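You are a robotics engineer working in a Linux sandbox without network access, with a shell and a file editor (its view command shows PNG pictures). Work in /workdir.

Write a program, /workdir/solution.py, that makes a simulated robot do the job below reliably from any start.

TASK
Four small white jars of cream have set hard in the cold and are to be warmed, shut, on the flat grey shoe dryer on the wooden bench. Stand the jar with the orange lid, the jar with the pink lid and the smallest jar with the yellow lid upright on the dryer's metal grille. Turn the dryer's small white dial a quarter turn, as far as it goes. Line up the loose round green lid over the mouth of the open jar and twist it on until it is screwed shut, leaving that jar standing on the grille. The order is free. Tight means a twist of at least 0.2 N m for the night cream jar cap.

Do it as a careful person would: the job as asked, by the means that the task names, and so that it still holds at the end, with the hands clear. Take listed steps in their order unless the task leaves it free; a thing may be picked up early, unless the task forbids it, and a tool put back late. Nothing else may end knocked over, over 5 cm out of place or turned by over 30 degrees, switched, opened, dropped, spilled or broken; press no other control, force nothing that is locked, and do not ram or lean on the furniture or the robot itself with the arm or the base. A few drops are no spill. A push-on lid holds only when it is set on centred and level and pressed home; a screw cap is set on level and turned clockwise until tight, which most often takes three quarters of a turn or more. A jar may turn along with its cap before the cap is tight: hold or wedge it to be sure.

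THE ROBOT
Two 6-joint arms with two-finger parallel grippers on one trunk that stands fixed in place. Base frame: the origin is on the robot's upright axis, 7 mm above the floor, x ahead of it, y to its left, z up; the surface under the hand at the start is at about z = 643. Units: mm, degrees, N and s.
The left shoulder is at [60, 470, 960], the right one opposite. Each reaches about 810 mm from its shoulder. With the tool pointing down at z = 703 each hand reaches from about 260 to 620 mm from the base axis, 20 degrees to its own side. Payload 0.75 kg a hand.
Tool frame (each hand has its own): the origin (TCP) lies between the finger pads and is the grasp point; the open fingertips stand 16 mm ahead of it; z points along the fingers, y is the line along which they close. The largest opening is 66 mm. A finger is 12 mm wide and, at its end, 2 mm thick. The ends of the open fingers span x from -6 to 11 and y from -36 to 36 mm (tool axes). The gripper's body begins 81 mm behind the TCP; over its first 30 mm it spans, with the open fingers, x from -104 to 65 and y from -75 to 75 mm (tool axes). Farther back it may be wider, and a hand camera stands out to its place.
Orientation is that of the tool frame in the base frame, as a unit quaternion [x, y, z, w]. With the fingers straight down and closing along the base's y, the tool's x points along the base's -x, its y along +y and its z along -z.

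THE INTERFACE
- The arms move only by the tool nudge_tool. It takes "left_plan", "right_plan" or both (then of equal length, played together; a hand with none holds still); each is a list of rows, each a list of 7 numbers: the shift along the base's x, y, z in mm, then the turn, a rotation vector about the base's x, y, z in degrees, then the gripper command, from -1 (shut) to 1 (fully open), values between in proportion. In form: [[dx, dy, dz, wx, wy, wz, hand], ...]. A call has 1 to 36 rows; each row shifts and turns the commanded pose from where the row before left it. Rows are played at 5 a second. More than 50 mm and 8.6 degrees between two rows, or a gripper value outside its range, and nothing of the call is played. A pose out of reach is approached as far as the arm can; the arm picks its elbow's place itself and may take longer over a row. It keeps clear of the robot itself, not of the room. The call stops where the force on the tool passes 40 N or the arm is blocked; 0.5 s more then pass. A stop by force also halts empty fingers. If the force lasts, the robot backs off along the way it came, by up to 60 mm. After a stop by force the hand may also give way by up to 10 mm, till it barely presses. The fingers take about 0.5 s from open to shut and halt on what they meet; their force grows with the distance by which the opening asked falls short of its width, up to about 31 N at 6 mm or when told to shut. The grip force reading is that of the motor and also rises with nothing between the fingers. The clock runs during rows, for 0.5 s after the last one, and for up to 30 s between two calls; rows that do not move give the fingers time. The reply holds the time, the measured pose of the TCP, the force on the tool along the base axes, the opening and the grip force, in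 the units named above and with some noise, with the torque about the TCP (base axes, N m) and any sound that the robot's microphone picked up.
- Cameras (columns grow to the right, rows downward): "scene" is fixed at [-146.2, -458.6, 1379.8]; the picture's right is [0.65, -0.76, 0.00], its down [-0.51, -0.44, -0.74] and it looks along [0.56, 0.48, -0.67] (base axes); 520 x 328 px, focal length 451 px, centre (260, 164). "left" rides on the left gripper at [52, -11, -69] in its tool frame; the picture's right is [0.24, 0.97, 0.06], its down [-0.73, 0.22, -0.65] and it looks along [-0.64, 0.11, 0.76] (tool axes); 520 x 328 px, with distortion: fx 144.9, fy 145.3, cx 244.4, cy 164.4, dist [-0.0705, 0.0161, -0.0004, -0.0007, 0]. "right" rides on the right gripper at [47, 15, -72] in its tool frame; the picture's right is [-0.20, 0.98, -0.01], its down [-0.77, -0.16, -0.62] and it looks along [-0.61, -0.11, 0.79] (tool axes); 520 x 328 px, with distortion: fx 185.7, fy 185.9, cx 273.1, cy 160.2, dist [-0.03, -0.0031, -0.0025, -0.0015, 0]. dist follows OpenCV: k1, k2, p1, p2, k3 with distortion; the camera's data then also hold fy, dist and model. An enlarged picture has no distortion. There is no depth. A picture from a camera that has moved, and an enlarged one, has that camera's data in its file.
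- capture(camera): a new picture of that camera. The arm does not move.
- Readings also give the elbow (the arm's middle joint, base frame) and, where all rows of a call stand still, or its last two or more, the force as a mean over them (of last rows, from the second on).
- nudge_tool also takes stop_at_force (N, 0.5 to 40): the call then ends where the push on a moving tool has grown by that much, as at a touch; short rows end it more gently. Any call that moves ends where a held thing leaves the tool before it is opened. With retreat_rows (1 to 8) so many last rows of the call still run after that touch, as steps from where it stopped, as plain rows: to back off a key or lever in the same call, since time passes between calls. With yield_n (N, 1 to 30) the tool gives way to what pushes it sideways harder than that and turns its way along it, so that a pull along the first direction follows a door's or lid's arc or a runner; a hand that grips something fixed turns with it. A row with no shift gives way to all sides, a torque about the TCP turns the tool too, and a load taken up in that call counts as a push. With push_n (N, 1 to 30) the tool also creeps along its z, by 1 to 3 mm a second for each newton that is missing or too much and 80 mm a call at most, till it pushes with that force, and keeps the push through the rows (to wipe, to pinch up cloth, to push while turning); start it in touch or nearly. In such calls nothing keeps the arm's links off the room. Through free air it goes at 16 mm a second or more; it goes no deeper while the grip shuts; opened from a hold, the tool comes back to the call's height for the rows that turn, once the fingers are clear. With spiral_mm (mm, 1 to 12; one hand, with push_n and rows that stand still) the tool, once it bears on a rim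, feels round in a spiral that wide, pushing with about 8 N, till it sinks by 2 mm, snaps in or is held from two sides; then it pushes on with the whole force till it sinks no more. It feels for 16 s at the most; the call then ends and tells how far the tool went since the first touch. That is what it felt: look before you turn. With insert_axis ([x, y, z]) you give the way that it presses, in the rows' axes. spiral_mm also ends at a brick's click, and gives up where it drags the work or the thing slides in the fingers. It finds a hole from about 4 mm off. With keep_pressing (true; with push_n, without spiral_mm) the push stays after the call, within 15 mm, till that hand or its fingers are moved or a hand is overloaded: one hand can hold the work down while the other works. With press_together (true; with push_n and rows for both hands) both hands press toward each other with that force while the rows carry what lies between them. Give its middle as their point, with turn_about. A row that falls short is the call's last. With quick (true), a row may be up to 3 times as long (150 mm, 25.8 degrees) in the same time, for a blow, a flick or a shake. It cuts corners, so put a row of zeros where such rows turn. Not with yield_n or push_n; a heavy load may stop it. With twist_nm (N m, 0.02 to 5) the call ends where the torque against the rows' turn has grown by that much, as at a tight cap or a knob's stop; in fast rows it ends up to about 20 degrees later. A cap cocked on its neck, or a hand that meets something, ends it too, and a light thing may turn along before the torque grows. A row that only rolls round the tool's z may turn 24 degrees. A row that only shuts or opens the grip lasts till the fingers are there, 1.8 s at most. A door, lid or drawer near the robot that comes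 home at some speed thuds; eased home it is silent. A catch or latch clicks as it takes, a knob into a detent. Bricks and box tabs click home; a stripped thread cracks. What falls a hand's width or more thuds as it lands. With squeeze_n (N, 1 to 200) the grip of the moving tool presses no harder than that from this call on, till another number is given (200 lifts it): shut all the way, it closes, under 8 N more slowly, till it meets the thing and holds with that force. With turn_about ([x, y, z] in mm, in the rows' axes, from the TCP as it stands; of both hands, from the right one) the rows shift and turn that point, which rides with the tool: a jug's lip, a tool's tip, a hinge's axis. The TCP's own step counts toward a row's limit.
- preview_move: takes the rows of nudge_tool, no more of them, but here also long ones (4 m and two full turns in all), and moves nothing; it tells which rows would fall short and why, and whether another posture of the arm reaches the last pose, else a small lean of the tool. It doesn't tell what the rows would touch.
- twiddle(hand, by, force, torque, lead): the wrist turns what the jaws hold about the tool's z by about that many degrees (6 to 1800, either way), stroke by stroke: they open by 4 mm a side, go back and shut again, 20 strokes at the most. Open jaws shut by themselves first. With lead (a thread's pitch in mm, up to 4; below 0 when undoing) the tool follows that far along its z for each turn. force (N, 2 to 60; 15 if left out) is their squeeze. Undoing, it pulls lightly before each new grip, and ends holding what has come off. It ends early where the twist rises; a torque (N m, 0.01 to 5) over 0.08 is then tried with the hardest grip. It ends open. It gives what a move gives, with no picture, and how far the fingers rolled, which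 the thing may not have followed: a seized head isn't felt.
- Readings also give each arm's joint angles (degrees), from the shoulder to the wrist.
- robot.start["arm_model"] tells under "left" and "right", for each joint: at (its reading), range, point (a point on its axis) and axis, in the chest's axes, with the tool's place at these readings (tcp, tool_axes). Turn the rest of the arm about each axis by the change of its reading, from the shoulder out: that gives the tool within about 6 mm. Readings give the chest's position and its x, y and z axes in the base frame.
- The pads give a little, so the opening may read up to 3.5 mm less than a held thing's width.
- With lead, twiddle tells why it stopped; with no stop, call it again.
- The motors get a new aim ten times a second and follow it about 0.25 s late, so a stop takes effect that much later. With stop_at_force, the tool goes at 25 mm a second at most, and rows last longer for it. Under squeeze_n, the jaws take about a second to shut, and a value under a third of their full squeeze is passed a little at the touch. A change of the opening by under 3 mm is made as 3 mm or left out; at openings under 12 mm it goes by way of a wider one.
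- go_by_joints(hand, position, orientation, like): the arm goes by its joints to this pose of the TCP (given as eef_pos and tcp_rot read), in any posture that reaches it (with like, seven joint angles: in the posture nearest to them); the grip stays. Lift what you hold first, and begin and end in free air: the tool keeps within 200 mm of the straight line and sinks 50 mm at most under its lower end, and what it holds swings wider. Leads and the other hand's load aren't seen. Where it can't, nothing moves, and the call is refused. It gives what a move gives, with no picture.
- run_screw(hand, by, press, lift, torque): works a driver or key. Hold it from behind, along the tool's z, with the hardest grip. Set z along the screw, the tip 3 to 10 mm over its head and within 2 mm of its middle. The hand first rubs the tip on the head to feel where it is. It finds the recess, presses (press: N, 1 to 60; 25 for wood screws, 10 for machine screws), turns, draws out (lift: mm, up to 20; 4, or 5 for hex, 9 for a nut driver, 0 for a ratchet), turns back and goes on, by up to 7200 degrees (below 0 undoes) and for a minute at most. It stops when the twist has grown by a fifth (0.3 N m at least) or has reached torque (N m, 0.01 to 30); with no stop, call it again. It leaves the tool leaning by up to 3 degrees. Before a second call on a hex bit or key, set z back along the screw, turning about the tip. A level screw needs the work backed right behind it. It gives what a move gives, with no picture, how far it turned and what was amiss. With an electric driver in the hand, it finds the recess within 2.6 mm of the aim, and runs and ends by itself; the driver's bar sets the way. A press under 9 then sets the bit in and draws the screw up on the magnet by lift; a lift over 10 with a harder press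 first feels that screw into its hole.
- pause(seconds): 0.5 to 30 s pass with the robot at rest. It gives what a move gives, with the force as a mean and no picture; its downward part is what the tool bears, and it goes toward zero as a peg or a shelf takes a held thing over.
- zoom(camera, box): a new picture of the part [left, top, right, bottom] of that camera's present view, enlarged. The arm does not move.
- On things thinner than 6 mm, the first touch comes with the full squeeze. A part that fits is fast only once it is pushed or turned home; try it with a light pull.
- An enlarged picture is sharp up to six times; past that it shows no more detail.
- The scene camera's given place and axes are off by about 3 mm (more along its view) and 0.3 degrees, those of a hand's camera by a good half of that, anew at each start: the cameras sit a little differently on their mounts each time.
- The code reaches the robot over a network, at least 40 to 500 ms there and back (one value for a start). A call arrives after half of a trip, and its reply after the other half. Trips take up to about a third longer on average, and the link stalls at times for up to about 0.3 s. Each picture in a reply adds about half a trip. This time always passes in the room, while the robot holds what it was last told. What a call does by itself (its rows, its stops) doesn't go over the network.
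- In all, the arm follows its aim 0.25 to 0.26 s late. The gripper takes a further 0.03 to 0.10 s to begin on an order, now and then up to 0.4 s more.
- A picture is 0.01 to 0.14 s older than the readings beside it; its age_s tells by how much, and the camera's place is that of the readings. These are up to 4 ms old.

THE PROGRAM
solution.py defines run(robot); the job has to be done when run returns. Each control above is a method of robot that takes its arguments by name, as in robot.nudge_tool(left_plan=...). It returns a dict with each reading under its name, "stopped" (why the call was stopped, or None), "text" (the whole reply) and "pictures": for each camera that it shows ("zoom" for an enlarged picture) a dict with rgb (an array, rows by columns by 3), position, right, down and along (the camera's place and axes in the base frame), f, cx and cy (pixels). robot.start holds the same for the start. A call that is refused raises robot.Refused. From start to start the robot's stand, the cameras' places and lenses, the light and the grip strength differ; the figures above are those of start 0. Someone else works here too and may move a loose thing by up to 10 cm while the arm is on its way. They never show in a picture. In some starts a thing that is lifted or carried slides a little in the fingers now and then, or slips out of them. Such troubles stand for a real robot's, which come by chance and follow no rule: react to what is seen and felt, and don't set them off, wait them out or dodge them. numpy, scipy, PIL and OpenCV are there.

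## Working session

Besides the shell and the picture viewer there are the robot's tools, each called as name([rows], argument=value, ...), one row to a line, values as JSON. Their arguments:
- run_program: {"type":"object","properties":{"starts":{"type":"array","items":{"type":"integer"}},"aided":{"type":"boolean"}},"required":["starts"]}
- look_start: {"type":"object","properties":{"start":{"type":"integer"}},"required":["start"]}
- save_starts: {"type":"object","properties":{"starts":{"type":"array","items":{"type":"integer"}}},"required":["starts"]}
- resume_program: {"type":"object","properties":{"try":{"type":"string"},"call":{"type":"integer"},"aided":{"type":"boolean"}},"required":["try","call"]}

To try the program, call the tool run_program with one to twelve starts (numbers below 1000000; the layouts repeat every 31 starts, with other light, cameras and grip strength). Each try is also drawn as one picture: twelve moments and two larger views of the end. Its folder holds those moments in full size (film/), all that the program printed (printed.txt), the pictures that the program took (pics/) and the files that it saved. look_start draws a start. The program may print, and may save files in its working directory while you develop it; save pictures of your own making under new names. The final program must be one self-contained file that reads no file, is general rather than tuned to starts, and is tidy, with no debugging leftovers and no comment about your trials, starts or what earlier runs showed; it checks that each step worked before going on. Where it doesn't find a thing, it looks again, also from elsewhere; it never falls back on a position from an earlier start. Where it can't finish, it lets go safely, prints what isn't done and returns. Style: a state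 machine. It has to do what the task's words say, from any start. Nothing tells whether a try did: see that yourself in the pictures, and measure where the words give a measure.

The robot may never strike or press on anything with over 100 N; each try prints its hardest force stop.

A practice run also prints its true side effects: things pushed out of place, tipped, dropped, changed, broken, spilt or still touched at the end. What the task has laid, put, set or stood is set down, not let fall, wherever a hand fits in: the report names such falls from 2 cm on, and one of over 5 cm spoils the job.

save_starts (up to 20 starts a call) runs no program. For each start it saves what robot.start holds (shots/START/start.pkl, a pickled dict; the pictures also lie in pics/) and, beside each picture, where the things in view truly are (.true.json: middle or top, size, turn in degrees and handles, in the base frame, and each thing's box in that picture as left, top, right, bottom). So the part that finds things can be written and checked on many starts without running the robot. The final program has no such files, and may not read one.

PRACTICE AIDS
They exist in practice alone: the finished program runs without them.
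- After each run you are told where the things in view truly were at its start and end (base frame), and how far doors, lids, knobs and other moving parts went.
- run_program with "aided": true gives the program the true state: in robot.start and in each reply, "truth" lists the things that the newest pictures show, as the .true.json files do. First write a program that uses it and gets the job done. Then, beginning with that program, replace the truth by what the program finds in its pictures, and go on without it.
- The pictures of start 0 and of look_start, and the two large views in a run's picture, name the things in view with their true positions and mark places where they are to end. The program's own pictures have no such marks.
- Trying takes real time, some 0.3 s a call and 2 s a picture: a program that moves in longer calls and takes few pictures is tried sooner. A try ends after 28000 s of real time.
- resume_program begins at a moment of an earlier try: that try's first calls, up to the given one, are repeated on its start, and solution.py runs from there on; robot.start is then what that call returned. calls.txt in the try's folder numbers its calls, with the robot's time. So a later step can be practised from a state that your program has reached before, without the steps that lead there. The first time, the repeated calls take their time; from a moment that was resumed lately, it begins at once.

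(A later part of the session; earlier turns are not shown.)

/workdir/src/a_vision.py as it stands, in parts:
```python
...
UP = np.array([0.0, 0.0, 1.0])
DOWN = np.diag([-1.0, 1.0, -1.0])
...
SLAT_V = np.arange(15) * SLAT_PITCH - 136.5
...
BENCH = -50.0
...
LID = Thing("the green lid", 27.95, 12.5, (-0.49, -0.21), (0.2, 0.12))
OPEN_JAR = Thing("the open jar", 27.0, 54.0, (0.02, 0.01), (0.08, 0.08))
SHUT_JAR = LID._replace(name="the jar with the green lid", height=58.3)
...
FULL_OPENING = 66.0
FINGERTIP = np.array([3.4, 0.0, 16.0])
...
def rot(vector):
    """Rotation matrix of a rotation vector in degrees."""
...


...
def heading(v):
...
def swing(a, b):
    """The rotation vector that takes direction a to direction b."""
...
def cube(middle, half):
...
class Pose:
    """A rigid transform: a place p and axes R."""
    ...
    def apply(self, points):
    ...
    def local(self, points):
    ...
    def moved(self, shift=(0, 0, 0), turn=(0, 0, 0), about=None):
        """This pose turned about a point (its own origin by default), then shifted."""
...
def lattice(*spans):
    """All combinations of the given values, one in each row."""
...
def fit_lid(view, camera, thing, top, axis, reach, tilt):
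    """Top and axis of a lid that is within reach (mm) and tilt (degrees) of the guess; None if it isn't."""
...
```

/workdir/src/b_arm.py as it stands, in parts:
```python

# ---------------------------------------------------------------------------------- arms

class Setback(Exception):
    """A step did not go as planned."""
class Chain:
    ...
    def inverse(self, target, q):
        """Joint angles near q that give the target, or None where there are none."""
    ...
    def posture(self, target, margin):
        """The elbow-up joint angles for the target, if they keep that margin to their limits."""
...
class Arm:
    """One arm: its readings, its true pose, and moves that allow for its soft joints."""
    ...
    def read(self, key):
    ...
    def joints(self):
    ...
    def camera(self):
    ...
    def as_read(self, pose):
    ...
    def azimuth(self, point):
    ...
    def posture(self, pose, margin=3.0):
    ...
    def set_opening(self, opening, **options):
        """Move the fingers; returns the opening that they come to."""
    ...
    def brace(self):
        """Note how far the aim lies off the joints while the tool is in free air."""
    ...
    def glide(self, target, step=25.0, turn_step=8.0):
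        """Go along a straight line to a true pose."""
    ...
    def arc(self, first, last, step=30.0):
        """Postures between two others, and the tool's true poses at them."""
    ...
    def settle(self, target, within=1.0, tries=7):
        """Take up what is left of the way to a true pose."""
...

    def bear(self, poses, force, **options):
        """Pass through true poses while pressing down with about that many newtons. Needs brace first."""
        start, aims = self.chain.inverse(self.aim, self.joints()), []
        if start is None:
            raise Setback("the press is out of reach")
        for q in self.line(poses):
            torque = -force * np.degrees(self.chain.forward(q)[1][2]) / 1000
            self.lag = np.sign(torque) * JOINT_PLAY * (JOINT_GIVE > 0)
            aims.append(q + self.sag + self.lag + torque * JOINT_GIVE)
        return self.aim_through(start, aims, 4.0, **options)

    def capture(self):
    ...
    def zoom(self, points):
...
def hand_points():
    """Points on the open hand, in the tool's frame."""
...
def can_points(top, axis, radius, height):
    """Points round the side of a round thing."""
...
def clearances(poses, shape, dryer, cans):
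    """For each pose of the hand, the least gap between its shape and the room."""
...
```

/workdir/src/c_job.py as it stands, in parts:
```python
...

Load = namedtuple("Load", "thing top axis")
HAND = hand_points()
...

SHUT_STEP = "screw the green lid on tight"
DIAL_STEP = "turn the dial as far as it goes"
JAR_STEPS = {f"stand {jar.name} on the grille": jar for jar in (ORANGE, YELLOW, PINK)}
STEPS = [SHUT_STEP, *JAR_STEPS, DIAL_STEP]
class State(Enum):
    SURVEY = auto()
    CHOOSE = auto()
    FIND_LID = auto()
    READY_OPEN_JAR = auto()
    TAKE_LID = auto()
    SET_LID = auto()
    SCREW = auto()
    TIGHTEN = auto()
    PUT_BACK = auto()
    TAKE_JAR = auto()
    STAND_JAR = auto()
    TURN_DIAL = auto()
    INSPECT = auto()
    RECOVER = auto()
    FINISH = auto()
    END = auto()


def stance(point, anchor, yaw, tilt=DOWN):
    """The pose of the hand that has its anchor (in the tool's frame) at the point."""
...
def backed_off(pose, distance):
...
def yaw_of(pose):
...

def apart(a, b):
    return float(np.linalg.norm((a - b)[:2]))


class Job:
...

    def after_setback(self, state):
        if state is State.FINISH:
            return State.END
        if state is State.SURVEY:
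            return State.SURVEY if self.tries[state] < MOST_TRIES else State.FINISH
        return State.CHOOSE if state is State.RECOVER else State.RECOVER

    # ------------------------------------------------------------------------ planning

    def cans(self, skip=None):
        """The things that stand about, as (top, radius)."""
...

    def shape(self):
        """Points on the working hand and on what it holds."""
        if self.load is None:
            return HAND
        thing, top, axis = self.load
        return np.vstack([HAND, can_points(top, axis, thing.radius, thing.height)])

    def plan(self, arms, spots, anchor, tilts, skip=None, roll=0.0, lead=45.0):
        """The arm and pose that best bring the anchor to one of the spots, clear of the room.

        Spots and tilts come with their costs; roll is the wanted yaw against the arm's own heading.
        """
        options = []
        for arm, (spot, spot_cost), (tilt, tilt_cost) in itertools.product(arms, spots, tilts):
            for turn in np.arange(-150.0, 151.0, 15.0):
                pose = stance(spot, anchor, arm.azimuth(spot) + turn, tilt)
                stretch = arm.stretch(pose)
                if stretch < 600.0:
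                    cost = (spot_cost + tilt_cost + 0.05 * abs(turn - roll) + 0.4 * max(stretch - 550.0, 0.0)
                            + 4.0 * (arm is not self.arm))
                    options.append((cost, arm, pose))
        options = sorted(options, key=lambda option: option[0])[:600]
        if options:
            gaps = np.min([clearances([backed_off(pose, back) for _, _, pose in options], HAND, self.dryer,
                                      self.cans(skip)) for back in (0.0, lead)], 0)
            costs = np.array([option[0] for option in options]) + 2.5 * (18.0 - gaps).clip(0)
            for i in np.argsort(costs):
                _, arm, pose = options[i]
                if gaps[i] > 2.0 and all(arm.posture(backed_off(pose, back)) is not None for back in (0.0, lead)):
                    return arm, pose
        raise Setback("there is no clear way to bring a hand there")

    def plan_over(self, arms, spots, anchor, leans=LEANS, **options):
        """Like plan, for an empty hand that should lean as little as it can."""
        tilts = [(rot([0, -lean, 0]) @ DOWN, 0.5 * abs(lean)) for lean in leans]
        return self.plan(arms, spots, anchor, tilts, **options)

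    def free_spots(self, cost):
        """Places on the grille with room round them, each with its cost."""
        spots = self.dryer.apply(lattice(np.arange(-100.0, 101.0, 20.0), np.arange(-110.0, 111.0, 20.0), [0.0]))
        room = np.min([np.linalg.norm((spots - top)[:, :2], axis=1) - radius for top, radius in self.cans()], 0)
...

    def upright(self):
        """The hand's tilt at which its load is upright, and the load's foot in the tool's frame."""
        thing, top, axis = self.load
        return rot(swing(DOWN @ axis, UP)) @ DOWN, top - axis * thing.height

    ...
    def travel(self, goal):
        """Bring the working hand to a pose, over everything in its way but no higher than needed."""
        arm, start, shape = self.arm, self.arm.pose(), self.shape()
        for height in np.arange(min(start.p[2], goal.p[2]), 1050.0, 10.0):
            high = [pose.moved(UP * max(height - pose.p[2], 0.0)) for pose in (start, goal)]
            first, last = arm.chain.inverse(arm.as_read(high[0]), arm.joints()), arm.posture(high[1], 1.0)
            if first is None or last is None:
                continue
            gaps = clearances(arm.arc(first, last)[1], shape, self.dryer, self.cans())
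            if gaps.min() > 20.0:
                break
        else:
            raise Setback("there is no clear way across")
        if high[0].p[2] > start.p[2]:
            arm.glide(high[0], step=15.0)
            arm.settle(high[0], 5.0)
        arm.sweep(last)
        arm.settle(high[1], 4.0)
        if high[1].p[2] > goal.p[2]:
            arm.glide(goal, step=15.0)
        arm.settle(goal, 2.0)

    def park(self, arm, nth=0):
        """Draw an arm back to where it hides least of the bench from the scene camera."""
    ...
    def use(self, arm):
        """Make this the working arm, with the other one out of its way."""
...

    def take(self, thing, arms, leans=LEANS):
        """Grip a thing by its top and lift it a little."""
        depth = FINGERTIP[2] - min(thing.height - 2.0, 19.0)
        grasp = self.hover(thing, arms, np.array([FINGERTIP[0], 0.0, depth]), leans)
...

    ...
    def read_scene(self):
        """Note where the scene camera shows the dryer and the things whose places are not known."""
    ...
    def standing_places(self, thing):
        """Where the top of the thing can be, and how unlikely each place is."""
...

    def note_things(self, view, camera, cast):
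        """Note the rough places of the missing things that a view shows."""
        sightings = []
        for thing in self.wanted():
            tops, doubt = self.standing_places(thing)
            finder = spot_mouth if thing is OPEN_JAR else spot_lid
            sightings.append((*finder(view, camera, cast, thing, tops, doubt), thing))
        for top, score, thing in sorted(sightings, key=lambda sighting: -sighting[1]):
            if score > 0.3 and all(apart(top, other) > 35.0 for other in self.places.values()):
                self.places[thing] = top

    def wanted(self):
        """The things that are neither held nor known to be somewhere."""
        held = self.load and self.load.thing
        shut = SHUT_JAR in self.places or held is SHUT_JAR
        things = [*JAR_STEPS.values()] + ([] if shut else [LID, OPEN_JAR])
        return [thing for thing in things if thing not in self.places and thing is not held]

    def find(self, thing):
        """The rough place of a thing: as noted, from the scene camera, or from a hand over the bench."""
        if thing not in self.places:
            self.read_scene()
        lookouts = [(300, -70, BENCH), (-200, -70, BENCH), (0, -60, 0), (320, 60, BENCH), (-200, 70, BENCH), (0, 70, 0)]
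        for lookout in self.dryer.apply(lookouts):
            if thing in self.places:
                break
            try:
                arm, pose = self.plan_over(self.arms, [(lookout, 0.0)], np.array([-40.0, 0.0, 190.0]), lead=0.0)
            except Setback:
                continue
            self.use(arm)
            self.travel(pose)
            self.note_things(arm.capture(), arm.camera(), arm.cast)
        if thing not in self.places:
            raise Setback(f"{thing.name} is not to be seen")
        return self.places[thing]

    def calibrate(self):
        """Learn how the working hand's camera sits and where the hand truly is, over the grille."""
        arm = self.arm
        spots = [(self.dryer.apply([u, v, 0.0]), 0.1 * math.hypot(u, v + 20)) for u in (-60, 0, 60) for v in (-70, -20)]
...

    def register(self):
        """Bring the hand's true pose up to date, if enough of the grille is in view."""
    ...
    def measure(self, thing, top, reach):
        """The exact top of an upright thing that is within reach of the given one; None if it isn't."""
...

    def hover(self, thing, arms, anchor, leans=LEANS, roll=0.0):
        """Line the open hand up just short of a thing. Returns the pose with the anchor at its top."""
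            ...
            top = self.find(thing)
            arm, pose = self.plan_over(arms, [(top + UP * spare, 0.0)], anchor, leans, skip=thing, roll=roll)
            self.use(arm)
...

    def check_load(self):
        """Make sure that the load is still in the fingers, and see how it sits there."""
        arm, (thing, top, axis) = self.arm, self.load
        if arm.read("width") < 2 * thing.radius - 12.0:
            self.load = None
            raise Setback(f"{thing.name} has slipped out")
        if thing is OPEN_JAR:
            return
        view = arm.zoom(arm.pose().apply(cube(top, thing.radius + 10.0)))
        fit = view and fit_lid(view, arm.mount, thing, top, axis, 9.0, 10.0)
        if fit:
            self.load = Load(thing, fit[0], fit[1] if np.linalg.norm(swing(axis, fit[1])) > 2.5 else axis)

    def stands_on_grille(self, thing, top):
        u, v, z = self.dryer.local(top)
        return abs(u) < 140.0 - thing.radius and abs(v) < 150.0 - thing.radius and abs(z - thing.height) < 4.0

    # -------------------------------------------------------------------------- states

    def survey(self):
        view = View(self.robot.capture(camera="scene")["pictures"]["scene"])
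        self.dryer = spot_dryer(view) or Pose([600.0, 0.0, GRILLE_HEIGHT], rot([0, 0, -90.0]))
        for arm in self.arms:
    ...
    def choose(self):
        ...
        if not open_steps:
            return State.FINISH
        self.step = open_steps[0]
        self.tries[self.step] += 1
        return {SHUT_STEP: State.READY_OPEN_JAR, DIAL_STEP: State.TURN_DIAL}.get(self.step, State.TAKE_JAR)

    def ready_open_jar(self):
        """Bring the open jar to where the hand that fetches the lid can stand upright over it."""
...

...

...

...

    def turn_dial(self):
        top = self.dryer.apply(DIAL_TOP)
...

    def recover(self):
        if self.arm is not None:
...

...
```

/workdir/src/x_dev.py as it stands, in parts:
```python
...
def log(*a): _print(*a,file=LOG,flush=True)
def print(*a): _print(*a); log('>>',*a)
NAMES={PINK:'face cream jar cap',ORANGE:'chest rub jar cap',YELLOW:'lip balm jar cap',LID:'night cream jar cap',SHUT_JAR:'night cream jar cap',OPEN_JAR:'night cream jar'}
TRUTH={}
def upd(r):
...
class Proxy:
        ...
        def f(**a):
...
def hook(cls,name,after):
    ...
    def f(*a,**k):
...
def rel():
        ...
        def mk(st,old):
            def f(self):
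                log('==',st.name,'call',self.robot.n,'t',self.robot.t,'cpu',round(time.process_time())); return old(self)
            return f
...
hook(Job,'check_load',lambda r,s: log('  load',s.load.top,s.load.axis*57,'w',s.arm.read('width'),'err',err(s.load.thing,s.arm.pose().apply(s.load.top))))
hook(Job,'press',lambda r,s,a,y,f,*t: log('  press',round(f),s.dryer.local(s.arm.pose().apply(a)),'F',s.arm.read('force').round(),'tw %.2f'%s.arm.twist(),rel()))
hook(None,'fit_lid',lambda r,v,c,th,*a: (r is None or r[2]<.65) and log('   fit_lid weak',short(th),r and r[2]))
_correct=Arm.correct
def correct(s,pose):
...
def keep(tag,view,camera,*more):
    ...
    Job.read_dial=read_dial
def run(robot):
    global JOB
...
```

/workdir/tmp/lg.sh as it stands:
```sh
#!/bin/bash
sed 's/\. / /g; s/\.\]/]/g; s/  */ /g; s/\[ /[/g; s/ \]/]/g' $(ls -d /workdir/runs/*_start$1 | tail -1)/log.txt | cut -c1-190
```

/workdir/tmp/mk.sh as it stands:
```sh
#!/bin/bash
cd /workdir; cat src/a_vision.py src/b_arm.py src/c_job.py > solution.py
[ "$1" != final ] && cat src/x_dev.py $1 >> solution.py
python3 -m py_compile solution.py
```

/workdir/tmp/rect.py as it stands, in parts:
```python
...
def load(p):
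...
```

```bash
cd /workdir && cp src/c_job.py tmp/c_job_old.py && python3 - <<'E'
import re
s=open('src/c_job.py').read()
def rep(a,b,cnt=1):
    global s
    assert s.count(a)>=1,a
    s=s.replace(a,b,cnt)
def between(a,b,new):
    global s
    i=s.index(a); j=s.index(b,i); s=s[:i]+new+s[j:]
between('Load = namedtuple','SHUT_STEP =','''Load = namedtuple("Load", "thing top axis origin")
HAND = hand_points()
LEANS = (0, 8, 16, 22, 28, 34, 42, -16, -28)
MOST_TRIES = 5
MOST_STRETCH = 595.0  # from the shoulder to the wrist
SCREW_STRETCH = 555.0
LID_INSIDE = 26.0
ON_THREAD = 61.2  # height of the green lid's top where its thread begins
TIGHT = 0.2

''')
between('    FIND_LID = auto()','    PUT_BACK','''    FIND_LID = auto()
    BRING_JAR_NEAR = auto()
    TAKE_LID = auto()
    SET_LID = auto()
    SCREW = auto()
    TIGHTEN = auto()
    UNSCREW = auto()
''')
between('    def after_setback','    # ---------','''    def after_setback(self, state):
        if state is State.FINISH:
            return State.END
        if state is State.SURVEY or state is State.RECOVER and self.load is not None:
            return state if self.tries[state] < MOST_TRIES else State.FINISH
        return State.CHOOSE if state is State.RECOVER else State.RECOVER

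''')
between('    def shape(self)','    def upright','''    def shape(self):
        """Points on the working hand and on what it holds."""
        if self.load is None:
            return HAND
        thing, top, axis, _ = self.load
        return np.vstack([HAND, can_points(top, axis, thing.radius, thing.height)])

    def plan(self, holds, spots, anchor, skip=None, roll=0.0, lead=45.0):
        """The arm and pose that best bring the anchor to one of the spots, clear of the room.

        Holds are (arm, tilt, cost) and spots (point, cost); roll is the wanted yaw against the arm's heading.
        """
        options = []
        for (arm, tilt, hold_cost), (spot, spot_cost) in itertools.product(holds, spots):
            for turn in np.arange(-150.0, 151.0, 15.0):
                pose = stance(spot, anchor, arm.azimuth(spot) + turn, tilt)
                cost = hold_cost + spot_cost + 0.05 * abs(turn - roll) + strain(arm, pose)
                if cost < math.inf:
                    options.append((cost, arm, pose))
        options = sorted(options, key=lambda option: option[0])[:600]
        if options:
            gaps = np.min([clearances([backed_off(pose, back) for _, _, pose in options], HAND, self.dryer,
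                                      self.cans(skip)) for back in (0.0, lead)], 0)
            costs = np.array([option[0] for option in options]) + 2.5 * (18.0 - gaps).clip(0)
            for i in np.argsort(costs):
                _, arm, pose = options[i]
                if gaps[i] > 2.0 and all(arm.posture(backed_off(pose, back)) is not None for back in (0.0, lead)):
                    return arm, pose
        raise Setback("there is no clear way to bring a hand there")

    def plan_over(self, arms, spots, anchor, leans=LEANS, goals=(), **options):
        """Like plan, for an empty hand that leans as little as lets it reach one of the goals afterwards."""
        holds = []
        for arm, lean in itertools.product(arms, leans):
            tilt = rot([0, -lean, 0]) @ DOWN
            onward = [0.5 * cost + strain(arm, stance(goal + UP * 100.0, anchor, arm.azimuth(goal), tilt))
                      for goal, cost in goals]
            holds.append((arm, tilt, 0.5 * abs(lean) + 4.0 * (arm is not self.arm) + min(onward, default=0.0)))
        return self.plan(holds, spots, anchor, **options)

    def free_spots(self, near, pull, skip=None):
        """Places on the grille with room round them; pull is the cost of each mm away from near."""
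        spots = self.dryer.apply(lattice(np.arange(-100.0, 101.0, 20.0), SLAT_V[1:-2] + 10.0, [0.0]))
        room = np.min([np.linalg.norm((spots - top)[:, :2], axis=1) - radius for top, radius in self.cans(skip)], 0)
        return [(spot, pull * apart(spot, near) + 0.1 * max(apart(spot, self.dryer.p) - 70.0, 0.0) + 0.5 * max(70.0 - gap, 0.0))
                for spot, gap in zip(spots, room) if gap > 45.0]

''')
rep('''        thing, top, axis = self.load
        return rot(swing''','''        thing, top, axis, _ = self.load
        return rot(swing''')
rep('''def apart(a, b):''','''def strain(arm, pose):
    """The cost of reaching so far."""
    stretch = arm.stretch(pose)
    return 0.4 * max(stretch - 545.0, 0.0) if stretch < MOST_STRETCH else math.inf


def apart(a, b):''')
between('        arm, start, shape = self.arm','        if high[0].p[2] >','''        arm, start, shape = self.arm, self.arm.pose(), self.shape()
        ways = []
        for height in np.arange(min(start.p[2], goal.p[2]), 1050.0, 10.0):
            high = [pose.moved(UP * max(height - pose.p[2], 0.0)) for pose in (start, goal)]
            first, last = arm.chain.inverse(arm.as_read(high[0]), arm.joints()), arm.posture(high[1], 1.0)
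            if first is not None and last is not None:
                ways.append((clearances(arm.arc(first, last)[1], shape, self.dryer, self.cans()).min(), high, last))
                if ways[-1][0] > 20.0:
                    break
        gap, high, last = max(ways, key=lambda way: way[0], default=(0.0, None, None))
        if gap < 5.0:
            raise Setback("there is no clear way across")
''')
between('    def take(self, thing','    # ---------','''    def grip(self, thing, arms, **options):
        """Close the fingers round the top of a thing."""
        depth = min(thing.height - 2.0, 19.0)
        grasp = self.hover(thing, arms, FINGERTIP - UP * depth, **options)
        self.arm.glide(grasp, step=6.0)
        self.arm.settle(grasp, 1.5, tries=3)
        if not -6.5 < self.arm.set_opening(0.0, squeeze_n=200) - 2 * thing.radius < 2.0:
            raise Setback(f"the fingers have not got {thing.name}")

    def lift(self, thing):
        """Take up the gripped thing as the load."""
        hand, top = self.arm.pose(), self.places.pop(thing)
        self.load = Load(thing, hand.local(top) * [1, 0, 1], UP @ hand.R, top - UP * thing.height)
        self.arm.glide(hand.moved(UP * 20.0), step=8.0)
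        self.check_load()

    def carry(self, thing, arms, spots):
        """Take a thing and stand it on one of the spots."""
        self.grip(thing, arms, goals=spots)
        self.lift(thing)
        self.stand(spots)

    def stand(self, spots):
        """Set the load down, upright, on one of the spots, and see that it stands there."""
        arm, thing = self.arm, self.load.thing
        tilt, foot = self.upright()
        pose = self.plan([(arm, tilt, 0.0)], [(spot + UP * 10.0, cost) for spot, cost in spots], foot, lead=25.0)[1]
        spot, yaw = pose.apply(foot) - UP * 10.0, heading((pose.R @ tilt.T)[:, 0])
        self.travel(pose.moved(UP * 15.0))
        self.register()
        self.check_load()
        tilt, foot = self.upright()
        arm.settle(stance(spot + UP * 8.0, foot, yaw, tilt), 1.5)
        arm.lower(12.0, 30.0)
        top = arm.pose().apply(self.load.top)
        self.let_go()
        top = self.measure(thing, top, 14.0)
        if top is None:
            raise Setback(f"{thing.name} is not seen where it was set down")
        self.places[thing] = top

    def let_go(self):
        self.load = None
        self.arm.set_opening(FULL_OPENING)
        self.arm.glide(backed_off(self.arm.pose(), 45.0), step=12.0)

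''')
between('    def note_things','    def calibrate','''    def note_things(self, view, camera, cast):
        """Note the rough places of the missing things that a view shows."""
        sightings = []
        for thing in self.missing():
            finder = spot_mouth if thing is OPEN_JAR else spot_lid
            top, score = finder(view, camera, cast, thing, *self.standing_places(thing))
            sightings.append((score - 0.15 * (thing is SHUT_JAR), top, thing))
        for score, top, thing in sorted(sightings, key=lambda sighting: -sighting[0]):
            if score > 0.3 and thing in self.missing() and all(apart(top, other) > 35.0 for other in self.places.values()):
                self.places[thing] = top

    def missing(self):
        """The things that may be about but are neither held nor known to be somewhere."""
        known = {*self.places, self.load and self.load.thing}
        if SHUT_JAR in known:
            known |= {LID, OPEN_JAR}
        if known & {LID, OPEN_JAR}:
            known.add(SHUT_JAR)
        return [thing for thing in (*JAR_STEPS.values(), LID, OPEN_JAR, SHUT_JAR) if thing not in known]

    def search(self, thing):
        """Look for a thing as long as it is missing: with the scene camera, then from over the bench."""
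        if thing in self.missing():
            self.read_scene()
        lookouts = [(300, -70, BENCH), (-200, -70, BENCH), (0, -60, 0), (320, 60, BENCH), (-200, 70, BENCH), (0, 70, 0)]
        for lookout in self.dryer.apply(lookouts):
            if thing not in self.missing():
                break
            try:
                arm, pose = self.plan_over([self.arm] if self.load else self.arms, [(lookout, 0.0)],
                                           np.array([-40.0, 0.0, 190.0]), lead=0.0)
            except Setback:
                continue
            self.use(arm)
            self.travel(pose)
            self.note_things(arm.capture(), arm.camera(), arm.cast)

    def find(self, thing):
        """The rough place of a thing's top."""
        self.search(thing)
        if thing not in self.places:
            raise Setback(f"{thing.name} is not to be seen")
        return self.places[thing]

''')
rep('def hover(self, thing, arms, anchor, leans=LEANS, roll=0.0):','def hover(self, thing, arms, anchor, **options):')
rep('anchor, leans, skip=thing, roll=roll)','anchor, skip=thing, **options)')
between('    def check_load','    # ---------','''    def check_load(self):
        """Make sure that the load is still in the fingers, and see how it sits there."""
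        arm, hand, (thing, top, axis, origin) = self.arm, self.arm.pose(), self.load
        if arm.read("width") < 2 * thing.radius - 12.0:
            self.load = None
            raise Setback(f"{thing.name} has slipped out")
        if thing is OPEN_JAR:
            return
        view = arm.zoom(hand.apply(cube(top, thing.radius + 10.0)))
        fit = view and fit_lid(view, arm.camera(), thing, hand.apply(top), hand.R @ axis, 9.0, 10.0)
        if fit:
            tilted = np.linalg.norm(swing(axis, fit[1] @ hand.R)) > 3.0
            self.load = Load(thing, hand.local(fit[0]), fit[1] @ hand.R if tilted else axis, origin)

    def on_grille(self, thing):
        u, v, z = self.dryer.local(self.places[thing])
        return abs(u) < 140.0 - thing.radius and abs(v) < 150.0 - thing.radius and abs(z - thing.height) < 6.0

    def lid_height(self):
        return self.dryer.local(self.places[SHUT_JAR])[2]

''')
rep('return State.FINISH\n        self.step','return State.INSPECT\n        self.step')
rep('SHUT_STEP: State.READY_OPEN_JAR','SHUT_STEP: State.FIND_LID')
between('    def ready_open_jar','    def turn_dial','''    def find_lid(self):
        """See whether the green lid lies loose or already sits on its jar."""
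        self.search(LID)
        return State.TIGHTEN if SHUT_JAR in self.places else State.BRING_JAR_NEAR

    def bring_jar_near(self):
        """Move the open jar, if need be, to where the hand that fetches the lid can stand upright over it."""
        lid, jar = self.find(LID), self.find(OPEN_JAR)
        arm = min(self.arms, key=lambda arm: apart(arm.chain.shoulder, lid))
        self.use(arm)

        def stretch(point):
            return arm.stretch(stance(np.r_[point[:2], self.dryer.p[2] + 70.0], np.zeros(3), 0.0))

        if stretch(jar) > SCREW_STRETCH or not self.on_grille(OPEN_JAR):
            spots = [(spot, cost) for spot, cost in self.free_spots(jar, 0.5, OPEN_JAR) if stretch(spot) < SCREW_STRETCH - 20.0]
            self.grip(OPEN_JAR, [arm], goals=spots)
            self.home = self.places[OPEN_JAR] if self.home is None else self.home
            self.lift(OPEN_JAR)
            self.stand(spots)
        return State.TAKE_LID

    def take_lid(self):
        self.grip(LID, [self.arm], leans=(0,))
        self.lift(LID)
        return State.SET_LID

    def set_lid(self):
        """Hook the slanted lid behind the jar's neck, which centres the jar in it, and level it."""
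        arm = self.arm
        mouth = self.find(OPEN_JAR)
        yaw = arm.azimuth(mouth) + 90.0
        side = rot([0, 0, yaw])[:, 1]

        def hooked(slant, out, up):
            tilt, foot = self.upright()
            level = stance(mouth, foot, yaw, tilt)
            return level.moved(out * side + up * UP, slant * np.cross(UP, side), mouth + LID_INSIDE * side)

        R = hooked(10.0, 0.0, 0.0).R
        self.travel(Pose(mouth - R @ [25.0, -72.0, 70.0], R))
        self.register()
        mouth = self.measure(OPEN_JAR, self.places.pop(OPEN_JAR), 30.0)
        if mouth is None:
            raise Setback("the open jar is not where it was")
        self.places[OPEN_JAR] = mouth
        self.check_load()
        arm.glide(hooked(22.0, 8.0, 18.0))
        arm.settle(hooked(22.0, 8.0, 6.0), 1.5)
        self.register()
        arm.settle(hooked(22.0, 8.0, -6.0), 1.2)
        for waypoint in ((22.0, -5.0, -6.0), (15.0, -6.0, -5.5), (8.0, -7.0, -5.0), (3.0, -8.0, -4.5), (0.0, -8.0, -4.5)):
            arm.glide(hooked(*waypoint), step=2.0, turn_step=2.0)
        arm.brace()
        tilt, foot = self.upright()
        point = arm.pose().apply(foot)
        for force in (3.0, 7.0):
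            self.press(point, foot, [yaw], force, tilt)
        self.register()
        self.check_load()
        if self.dryer.local(arm.pose().apply(self.load.top))[2] > ON_THREAD + 2.3:
            raise Setback("the lid has not gone over the neck")
        return State.SCREW

    def press(self, point, anchor, yaws, force, tilt=DOWN):
        """Bear down with the anchor on the point, or a little below it, while turning through the yaws."""
        height = max(self.arm.pose().apply(anchor)[2], point[2] - 4.0)
        stopped = self.arm.bear([stance(np.r_[point[:2], height], anchor, yaw, tilt) for yaw in yaws], force)
        if stopped:
            raise Setback(stopped)

    def screw(self):
        """Turn the gripped lid clockwise as far as the wrist goes, bearing on it so that the jar stays."""
        hand = self.arm.pose()
        tilt, foot = self.upright()
        del self.places[OPEN_JAR]
        self.places[SHUT_JAR], self.load = hand.apply(self.load.top), None
        yaws = yaw_of(hand) - np.arange(6.0, 241.0, 6.0)
        for stroke in np.array_split(yaws, 8):
            self.press(hand.apply(foot), foot, stroke, 9.0, tilt)
        self.press(hand.apply(foot), foot, yaws[-1:], 0.5, tilt)
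        self.let_go()
        return State.TIGHTEN

    def tighten(self):
        """Hold the jar down with the fingertips on its lid, and twist until the jar itself slips round."""
        pose = self.hover(SHUT_JAR, self.arms, FINGERTIP, leans=(0,), roll=150.0)
        if self.lid_height() > ON_THREAD + 2.0:
            return State.UNSCREW
        arm, top, yaw = self.arm, self.places[SHUT_JAR], yaw_of(pose)
        arm.set_opening(46.0)
        arm.settle(pose.moved(UP * 2.0), 1.5)
        arm.brace()
        force, twists = 24.0, []
        for gentle in (3.0, 8.0, 16.0, force):
            self.press(top, FINGERTIP, [yaw], gentle)
        while len(twists) < 12 or len(twists) < 20 and np.median(twists[-7:]) < TIGHT + 0.07:
            force += float(np.clip(0.6 * (31.0 - arm.read("force")[2]), -4.0, 2.0))
            self.press(top, FINGERTIP, yaw - np.linspace(3.0, 15.0, 5), force)
            yaw -= 15.0
            twists.append(arm.twist())
        self.press(top, FINGERTIP, [yaw], 0.5)
        arm.glide(arm.pose().moved(UP * 12.0), step=6.0)
        self.let_go()
        self.register()
        self.places[SHUT_JAR] = self.measure(SHUT_JAR, self.places.pop(SHUT_JAR), 14.0)
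        twist = float(np.median(twists[-7:]))
        print(f"the lid took a twist of {twist:.2f} N m")
        if twist < TIGHT + 0.05:
            raise Setback("the lid is not surely tight")
        return State.PUT_BACK

    def unscrew(self):
        """Take a lid that sits too high off the jar again."""
        self.places[LID] = self.places.pop(SHUT_JAR)
        self.grip(LID, [self.arm], leans=(0,), roll=-120.0)
        arm, top = self.arm, self.places[LID]
        hand = arm.pose()
        arm.brace()
        for stroke in np.array_split(yaw_of(hand) + np.arange(6.0, 211.0, 6.0), 5):
            self.press(top, hand.local(top), stroke, 9.0)
        self.lift(LID)
        self.places[OPEN_JAR] = np.r_[top[:2], self.dryer.p[2] + OPEN_JAR.height]
        return State.SET_LID

    def put_back(self):
        """Return the shut jar to where it was taken from, and see that it is on the grille."""
        top = self.places[SHUT_JAR]
        home = top if self.home is None else self.home
        if apart(top, home) > 35.0 or not self.on_grille(SHUT_JAR):
            self.carry(SHUT_JAR, self.arms, self.free_spots(home, 2.0, SHUT_JAR))
        self.done.add(self.step)
        return State.CHOOSE

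    def take_jar(self):
        jar = JAR_STEPS[self.step]
        self.grip(jar, self.arms, goals=self.free_spots(self.find(jar), 0.05, jar))
        self.lift(jar)
        return State.STAND_JAR

    def stand_jar(self):
        jar = self.load.thing
        self.stand(self.free_spots(self.load.origin, 0.05))
        if not self.on_grille(jar):
            raise Setback(f"{jar.name} does not stand on the grille")
        self.done.add(self.step)
        return State.CHOOSE

''')
between('    def recover','def run(robot)','''    def inspect(self):
        return State.FINISH

    def recover(self):
        """Empty the hand: what it holds goes back to where it was taken from, or onto the grille."""
        if self.load is not None:
            self.check_load()
            origin = self.load.origin
            self.stand([(origin, 20.0 * self.tries[State.RECOVER] - 30.0), *self.free_spots(origin, 0.05)])
        elif self.arm is not None:
            self.let_go()
        return State.CHOOSE

    def finish(self):
        for step in STEPS:
            if step not in self.done:
                print(f"Not done: {step}")
        if self.load is not None:
            self.arm.lower(8.0, 200.0)
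            self.let_go()
        if self.arm is not None:
            self.park(self.arm)
        return State.END


''')
open('src/c_job.py','w').write(s)

s=open('src/b_arm.py').read()
rep('''    def bear(self''','''    def lower(self, first, most):
        """Go straight down, by first and then in short steps, until something bears the hand."""
        start = self.pose()
        for depth in np.arange(first, most, 4.0):
            self.glide(start.moved(-UP * depth), step=3.0)
            if self.pose().p[2] > start.p[2] - depth + 3.0:
                break

    def bear(self''')
open('src/b_arm.py','w').write(s)

s=open('src/x_dev.py').read()
rep("hook(None,'fit_lid',lambda r,v,c,th,*a: (r is None","hook(None,'fit_lid',lambda r,v,c,th,*a: keep('held' if a[3]>5 else 'lid',v,c,th.name,JOB.dryer.local(a[0]),a[1]@JOB.dryer.R,JOB.arm.cast,r and JOB.dryer.local(r[0])) or (r is None")
rep("hook(Job,'press',lambda r,s,a,y,f,*t","hook(Job,'press',lambda r,s,pt,a,y,f,*t")
rep("log('==',st.name","STATE[0]=st; log('==',st.name")
rep("TRUTH={}","TRUTH={}; STATE=[None]")
rep("_correct=Arm.correct","hook(Arm,'glide',lambda r,s,t,**k: STATE[0] is State.SET_LID and k.get('step')==2 and log('  hook miss',s.pose().p-t.p,'F',s.read('force').round(),rel()))\nhook(Arm,'set_opening',lambda r,s,o,**k: o==0 and log('  shut',r,'grip',s.read('grip_force')))\n_correct=Arm.correct")
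open('src/x_dev.py','w').write(s)
E
cat > tmp/ed.py <<'E'
class F:
    def __init__(f,p): f.p='/workdir/src/'+p; f.s=open(f.p).read()
    def __enter__(f): return f
    def __exit__(f,e,*a):
        if e is None: open(f.p,'w').write(f.s)
    def rep(f,a,b):
        assert f.s.count(a)==1,(f.s.count(a),a)
        f.s=f.s.replace(a,b)
    def between(f,a,b,new):
        assert f.s.count(a)==1,(f.s.count(a),a)
        i=f.s.index(a); j=f.s.index(b,i+1) if b else len(f.s); f.s=f.s[:i]+new+f.s[j:]
E
bash tmp/mk.sh
```

```text
(no output)
```

run_program(starts=[2,0], aided=true)

```text
start 2: the program ran to its end; ended at 512 s after 397 calls; force stops 4, the hardest at 40 N; side effects: none; picture: runs/019_start2/film.png
truly, at the start (base frame, mm): chest rub jar middle [361.0, -437.0, 668.0], turned -160.0 degrees; shoe dryer grille top [480.0, -119.0, 692.0], turned -89.0 degrees; lip balm jar middle [481.0, -418.0, 657.0], turned -178.0 degrees; face cream jar middle [358.0, 75.0, 667.0], turned -175.0 degrees; shoe dryer dial middle [374.0, -307.0, 741.0], turned to 0.0 degrees (shut 0.0, open 90.0); night cream jar middle [384.0, -41.0, 719.0], turned -179.0 degrees; face cream jar cap middle [358.0, 75.0, 689.0], turned -175.0 degrees; chest rub jar cap middle [361.0, -437.0, 691.0], turned -160.0 degrees; lip balm jar cap middle [481.0, -418.0, 669.0], turned -178.0 degrees; shoe polisher switch middle [399.0, -591.0, 732.0], slid to -0.0 (shut 0.0, open 12.0); shoe dryer plug middle [709.0, -394.0, 842.0], turned -89.0 degrees; shoe dryer middle [481.0, -154.0, 687.0], turned -89.0 degrees; night cream jar cap middle [387.0, -211.0, 698.0], turned -179.0 degrees; shoe polisher middle [478.0, -690.0, 742.0], turned -89.0 degrees; rubber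 duck middle [619.0, 78.0, 680.0], turned 157.0 degrees; shoe dryer cord middle [684.0, -379.0, 698.0]
truly, at the end (base frame, mm): chest rub jar middle [457.0, -175.0, 718.0], turned -129.0 degrees; shoe dryer grille top [480.0, -119.0, 692.0], turned -89.0 degrees; lip balm jar middle [558.0, -194.0, 707.0], turned -158.0 degrees; face cream jar middle [475.0, -56.0, 717.0], turned 139.0 degrees; shoe dryer dial middle [374.0, -307.0, 741.0], turned to 90.0 degrees (shut 0.0, open 90.0); night cream jar middle [374.0, -80.0, 719.0], turned 147.0 degrees; shoe polisher switch middle [399.0, -591.0, 732.0], slid to -0.0 (shut 0.0, open 12.0); shoe polisher middle [478.0, -690.0, 742.0], turned -89.0 degrees; polisher brush middle [479.0, -764.0, 777.0], turned to -0.0 degrees (shut 0.0, open 360.0); chest rub jar cap middle [457.0, -175.0, 741.0], turned -129.0 degrees; shoe dryer plug middle [709.0, -394.0, 842.0], turned -89.0 degrees
truly, parts that move: shoe dryer dial turns from 0 (shut) to 90 (open) degrees: 0 at the start, 0 to 90 on the way, 90 at the end; shoe polisher switch slides from 0 (shut) to 12 (open) mm: -0 at the start, -0 to -0 on the way, -0 at the end; polisher brush turns from 0 (shut) to 360 (open) degrees: -0 at the start, -0 to -0 on the way, -0 at the end; water heater thermostat turns from 0 (shut) to 270 (open) degrees: 180 at the start, 180 to 180 on the way, 180 at the end
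TIGHTEN: stopped in row 5 (right hand): the force on the tool passed its limit at 40 N (the readings are from after the stop); the commanded pose is now the measured one
TIGHTEN: stopped in row 5 (right hand): the force on the tool passed its limit at 40 N (the readings are from after the stop); the commanded pose is now the measured one
TIGHTEN: stopped in row 3 (right hand): the force on the tool passed its limit at 40 N (the readings are from after the stop); the commanded pose is now the measured one
TIGHTEN: stopped in row 5 (right hand): the force on the tool passed its limit at 40 N (the readings are from after the stop); the commanded pose is now the measured one
the lid took a twist of 0.33 N m
the dial stands at 90 degrees

start 0: the program ran to its end; ended at 411 s after 299 calls; force stops 9, the hardest at 50 N; side effects: jar tipped; jar was pushed out of place; picture: runs/019_start0/film.png
truly, at the start (base frame, mm): chest rub jar middle [382.0, -360.0, 668.0], turned -165.0 degrees; shoe dryer grille top [492.0, -51.0, 693.0], turned -85.0 degrees; lip balm jar middle [501.0, -360.0, 657.0], turned -158.0 degrees; face cream jar middle [363.0, 136.0, 667.0], turned -175.0 degrees; shoe dryer dial middle [398.0, -245.0, 742.0], turned to 0.0 degrees (shut 0.0, open 90.0); night cream jar middle [390.0, 20.0, 720.0], turned -175.0 degrees; face cream jar cap middle [363.0, 136.0, 689.0], turned -175.0 degrees; chest rub jar cap middle [382.0, -360.0, 691.0], turned -165.0 degrees; lip balm jar cap middle [501.0, -360.0, 669.0], turned -158.0 degrees; shoe polisher switch middle [441.0, -527.0, 733.0], slid to -0.0 (shut 0.0, open 12.0); shoe dryer plug middle [738.0, -311.0, 843.0], turned -85.0 degrees; shoe polisher middle [526.0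, -620.0, 743.0], turned -85.0 degrees; night cream jar cap middle [405.0, -149.0, 699.0], turned -175.0 degrees; shoe dryer cord middle [712.0, -298.0, 699.0]; shoe dryer middle [495.0, -86.0, 688.0], turned -85.0 degrees; rubber duck middle [629.0, 146.0, 680.0], turned -175.0 degrees
truly, at the end (base frame, mm): chest rub jar middle [453.0, -112.0, 718.0], turned -127.0 degrees; shoe dryer grille top [492.0, -51.0, 693.0], turned -85.0 degrees; lip balm jar middle [389.0, -59.0, 707.0], turned -64.0 degrees; face cream jar middle [478.0, 49.0, 717.0], turned -159.0 degrees; shoe dryer dial middle [398.0, -245.0, 742.0], turned to 4.7 degrees (shut 0.0, open 90.0); night cream jar middle [407.0, 39.0, 718.0], turned -168.0 degrees; night cream jar cap middle [405.0, -149.0, 699.0], turned -175.0 degrees; chest rub jar cap middle [453.0, -112.0, 741.0], turned -127.0 degrees; lip balm jar cap middle [389.0, -59.0, 719.0], turned -64.0 degrees; shoe polisher middle [526.0, -620.0, 743.0], turned -85.0 degrees
truly, parts that move: shoe dryer dial turns from 0 (shut) to 90 (open) degrees: 0 at the start, 0 to 4.8 on the way, 4.7 at the end; shoe polisher switch slides from 0 (shut) to 12 (open) mm: -0 at the start, -0 to -0 on the way, -0 at the end; polisher brush turns from 0 (shut) to 360 (open) degrees: 0 at the start, 0 to 0 on the way, 0 at the end
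BRING_JAR_NEAR: stopped in row 4 (right hand): the force on the tool passed its limit at 40 N (the readings are from after the stop); the commanded pose is now the measured one
BRING_JAR_NEAR: the hand does not get to its place
BRING_JAR_NEAR: stopped in row 3 (right hand): the force on the tool passed its limit at 50 N (the readings are from after the stop); the commanded pose is now the measured one
BRING_JAR_NEAR: stopped in row 3 (right hand): the force on the tool passed its limit at 40 N (the readings are from after the stop); the commanded pose is now the measured one
BRING_JAR_NEAR: stopped in row 3 (right hand): the force on the tool passed its limit at 49 N (the readings are from after the stop); the commanded pose is now the measured one
TURN_DIAL: stopped in row 2 (right hand): the force on the tool passed its limit at 40 N (the readings are from after the stop); the commanded pose is now the measured one
TURN_DIAL: stopped in row 2 (right hand): the force on the tool passed its limit at 40 N (the readings are from after the stop); the commanded pose is now the measured one
TURN_DIAL: stopped in row 2 (right hand): the force on the tool passed its limit at 40 N (the readings are from after the stop); the commanded pose is now the measured one
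TURN_DIAL: stopped in row 2 (right hand): the force on the tool passed its limit at 46 N (the readings are from after the stop); the commanded pose is now the measured one
TURN_DIAL: stopped in row 2 (right hand): the force on the tool passed its limit at 42 N (the readings are from after the stop); the commanded pose is now the measured one
Not done: screw the green lid on tight
Not done: turn the dial as far as it goes
```

```bash
cd /workdir && bash tmp/lg.sh 2 | head -75 | cut -c1-130; echo; bash tmp/lg.sh 0 | grep -v '^>>' | head -24| cut -c1-130;  bash tmp/lg.sh 0 | grep -A8 -m1 TURN_DIAL | cut -c1-130
```

```text
== SURVEY call 0 t 0 cpu 0
 noted open[-80 -95]e0 green[90 -96]e1 pink[-195 -120]e1 orange[315 -126]e1 yellow[300 -3]e1
== FIND_LID call 15 t 14.9 cpu 1
== BRING_JAR_NEAR call 15 t 14.9 cpu 1
 plan right [27 -52 110] lean 0 q [41 38 84 0 59 -0] gap 67.0
 plan right [42 -24 110] lean 0 q [38 40 79 -0 61 -48] gap 86.0
 correct [-4.3 -2.9 3.5] [1.8 1.4 -1.3]
== TAKE_LID call 28 t 29.2 cpu 3
 plan right [88 -93 26] lean 0 q [39 39 102 -4 38 3] gap 10.0
 correct [1.1 1 1.3] [-0.4 -0.6 -0.6]
 measure green [89.6 -95.1 11.8] err [-0.8 -0.5 -0.4]
 measure green [89.7 -95.9 11.1] err [-0.6 -1.3 -1.2]
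 shut 55.4 grip 22.1
 load [2.7 -0.2 5.2] [-0.3 0.1 -57] w 55.4 err [-1.5 -1.2 -1.3]
== SET_LID call 41 t 43.7 cpu 3
 measure open [-79.7 -94.6 54] err [0 0 0]
 fit_lid weak green 0.6388888888888888
 load [2.6 -0.4 5.4] [-0.3 0.1 -57] w 55.4 err [-0.6 -1.5 -3.1]
 hook miss [0.4 0.9 -0.3] F [-10 -14 4] jar [-82 -92] cap [-78 -92 66] t22 rel 252
 hook miss [-0 0.4 -1.2] F [-11 -14 5] jar [-82 -92] cap [-81 -91 63] t15 rel 253
 hook miss [0.8 -1.5 -0.8] F [-12 -16 4] jar [-82 -92] cap [-82 -90 61] t8 rel 254
 hook miss [0.6 -0.4 -0.8] F [-13 -18 4] jar [-83 -91] cap [-84 -90 59] t3 rel 254
 hook miss [0.6 0.3 0.5] F [-14 -18 3] jar [-84 -91] cap [-85 -90 59] t2 rel 254
 press 3 [-85 -89.8 46.6] F [4 4 5] tw 0.02 jar [-84 -91] cap [-84 -91 56] t2 rel 253
 press 7 [-84.4 -90.7 45.7] F [4 4 12] tw -0.01 jar [-83 -92] cap [-84 -92 55] t1 rel 252
 load [2.3 -0.3 5.7] [-0.3 0.1 -57] w 55.4 err [-1.1 0.6 -3.3]
== SCREW call 60 t 63.9 cpu 3
 press 9 [-84.3 -91.5 44.3] F [10 14 13] tw 0.01 jar [-83 -93] cap [-83 -93 54] t0 rel 282
 press 9 [-84.1 -91.6 43.7] F [-0 -1 13] tw 0.06 jar [-83 -93] cap [-83 -93 54] t0 rel 311
 press 9 [-83.9 -91.7 43.4] F [3 3 14] tw 0.05 jar [-83 -93] cap [-83 -93 54] t0 rel 339
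 press 9 [-83.9 -91.8 43.2] F [-1 -1 13] tw 0.03 jar [-83 -93] cap [-83 -94 54] t0 rel 9
 press 9 [-84 -92.2 43.1] F [-3 -4 12] tw 0.01 jar [-83 -94] cap [-84 -94 53] t1 rel 38
 press 9 [-83.5 -92.9 42.5] F [-8 -11 13] tw 0.08 jar [-83 -95] cap [-84 -95 53] t1 rel 67
 press 9 [-83.4 -93.1 42.1] F [-6 -9 13] tw 0.08 jar [-84 -95] cap [-84 -94 53] t1 rel 95
 press 9 [-83.8 -93.7 41.5] F [-2 -2 12] tw 0.12 jar [-84 -95] cap [-84 -95 52] t0 rel 124
 press 0 [-84 -93.6 41.5] F [-15 -19 7] tw 0.03 jar [-84 -94] cap [-84 -94 52] t0 rel 124
== TIGHTEN call 71 t 83.3 cpu 3
 plan right [-83 -94 74] lean 0 q [53 52 64 -2 64 -151] gap 58.0
 correct [-0.7 0.3 1.3] [-0.2 1.5 1.1]
 measure greenJ [-84.9 -95.6 54.5] err [-1.3 -2.1 -3.7]
 measure greenJ [-85.6 -94.4 57.2] err [-2 -0.8 -1.1]
 press 3 [-84.8 -94.5 57.2] F [-2 -1 8] tw -0.07 jar [-84 -95] cap [-84 -95 52] t0 rel 124
 press 8 [-84.7 -94.5 57.1] F [-2 -5 12] tw -0.04 jar [-84 -95] cap [-84 -95 52] t0 rel 124
 press 16 [-84.5 -94.5 57.1] F [1 3 21] tw -0.03 jar [-84 -95] cap [-84 -95 52] t0 rel 124
 press 24 [-84.4 -94.4 57.1] F [6 7 27] tw -0.04 jar [-84 -95] cap [-84 -95 52] t0 rel 124
 press 26 [-83.7 -94.8 57] F [-4 -5 26] tw 0.11 jar [-84 -95] cap [-83 -95 52] t0 rel 137
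 press 28 [-82 -94.6 56.8] F [-3 -5 29] tw 0.19 jar [-82 -95] cap [-82 -95 52] t0 rel 146
 press 29 [-80.7 -94.9 56.8] F [-5 -9 31] tw 0.26 jar [-81 -95] cap [-81 -95 52] t0 rel 149
 STOP call 91 stopped in row 5 (right hand): the force on the tool passed its limit at 40 N (the readings are from after the stop)
>> TIGHTEN: stopped in row 5 (right hand): the force on the tool passed its limit at 40 N (the readings are from after the stop); 
== RECOVER call 91 t 115.6 cpu 4
== FIND_LID call 93 t 119.1 cpu 4
== TIGHTEN call 93 t 119.1 cpu 4
 plan right [-84 -98 73] lean 0 q [54 51 66 -3 62 -149] gap 57.0
 correct [0 -0.4 0.2] [0.1 -0 0]
 measure greenJ [-74.5 -100.8 56.8] err [0.2 -3 -1.4]
 plan right [-73 -104 73] lean 0 q [54 49 71 -3 60 -148] gap 57.0
 correct [-0 0.7 -0.3] [-0.2 0.1 -0.2]
 measure greenJ [-76.1 -98.5 54.2] err [-1.4 -0.8 -4]
 measure greenJ [-76.5 -98.6 56.8] err [-1.8 -0.9 -1.4]
 press 3 [-75 -98.3 56.8] F [-1 -3 6] tw -0.09 jar [-75 -99] cap [-75 -99 52] t0 rel 152
 press 8 [-75.1 -98.1 56.7] F [8 10 16] tw -0.05 jar [-75 -99] cap [-75 -99 52] t0 rel 152
 press 16 [-74.9 -98.1 56.7] F [11 14 19] tw -0.03 jar [-75 -99] cap [-75 -99 52] t0 rel 152
 press 24 [-74.8 -98.1 56.6] F [14 18 29] tw -0.08 jar [-75 -99] cap [-75 -99 52] t0 rel 152
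 press 25 [-74.4 -99.8 57] F [12 17 30] tw 0.29 jar [-74 -100] cap [-74 -100 52] t0 rel 153
 press 26 [-74 -100.3 56.9] F [1 1 29] tw 0.27 jar [-74 -100] cap [-74 -100 52] t0 rel 154
 press 27 [-73 -100.1 56.8] F [1 -1 31] tw 0.32 jar [-73 -100] cap [-73 -100 52] t0 rel 154
 press 27 [-69.7 -98.8 57.2] F [-7 -13 30] tw 0.19 jar [-70 -98] cap [-70 -98 52] t0 rel 154
 press 28 [-66.2 -98.4 57.2] F [-10 -20 33] tw 0.20 jar [-66 -98] cap [-66 -98 52] t1 rel 154
 STOP call 124 stopped in row 5 (right hand): the force on the tool passed its limit at 40 N (the readings are from after the stop
>> TIGHTEN: stopped in row 5 (right hand): the force on the tool passed its limit at 40 N (the readings are from after the stop); 
== RECOVER call 124 t 154.9 cpu 4
== FIND_LID call 126 t 158.4 cpu 4
== TIGHTEN call 126 t 158.4 cpu 4
 plan right [-75 -102 73] lean 0 q [54 49 70 -3 60 -149] gap 57.0

== SURVEY call 0 t 0 cpu 0
 noted open[-80 -95]e0 green[90 -99]e3 orange[297 -138]e2 pink[-195 -117]e5 yellow[309 -18]e0
== FIND_LID call 14 t 17.4 cpu 1
== BRING_JAR_NEAR call 14 t 17.4 cpu 1
 plan right [27 -52 110] lean 0 q [45 49 63 0 68 -0] gap 68.0
 correct [21 3 -3.5] [-3.4 -2.4 2]
 plan right [-83 -93 52] lean 8 q [56 55 62 4 53 0] gap 34.0
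 correct [-1.8 0.2 -1.8] [0.4 -0.5 0.1]
 measure open [-79.6 -95.4 54] err [0 0 0]
 measure open [-79.6 -95.4 54] err [0 0 0]
 STOP call 37 stopped in row 4 (right hand): the force on the tool passed its limit at 40 N (the readings are from after the stop)
== RECOVER call 37 t 49.1 cpu 2
== FIND_LID call 39 t 52.9 cpu 2
== BRING_JAR_NEAR call 39 t 52.9 cpu 2
 plan right [-83 -93 52] lean 8 q [56 56 61 5 55 0] gap 34.0
 correct [-0.8 -0.7 -0.1] [-0.1 0.3 -0.1]
 measure open [-89 -87.6 54] err [0 0 0]
 plan right [-92 -85 52] lean 16 q [56 53 67 4 43 -0] gap 34.0
 correct [-0.5 1.2 -0.3] [0.1 -0.1 0.4]
 measure open [-89 -87.6 54] err [0 0 0]
 measure open [-89 -87.6 54] err [0 0 0]
== RECOVER call 54 t 71.1 cpu 2
== FIND_LID call 56 t 74.9 cpu 2
== BRING_JAR_NEAR call 56 t 74.9 cpu 2
== TURN_DIAL call 241 t 328.0 cpu 9
 plan right [182 -110 63] lean 0 q [35 28 115 7 38 -61] gap 7.0
 correct [0.4 -1 1.3] [-0 1.1 0.7]
 dial 0.0 tw -0.04293858166272228
 STOP call 255 stopped in row 2 (right hand): the force on the tool passed its limit at 40 N (the readings are from after the stop
>> TURN_DIAL: stopped in row 2 (right hand): the force on the tool passed its limit at 40 N (the readings are from after the stop)
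== RECOVER call 255 t 349.3 cpu 9
== TURN_DIAL call 257 t 353.1 cpu 9
 plan right [182 -110 63] lean 0 q [35 27 116 6 36 -59] gap 7.0
```

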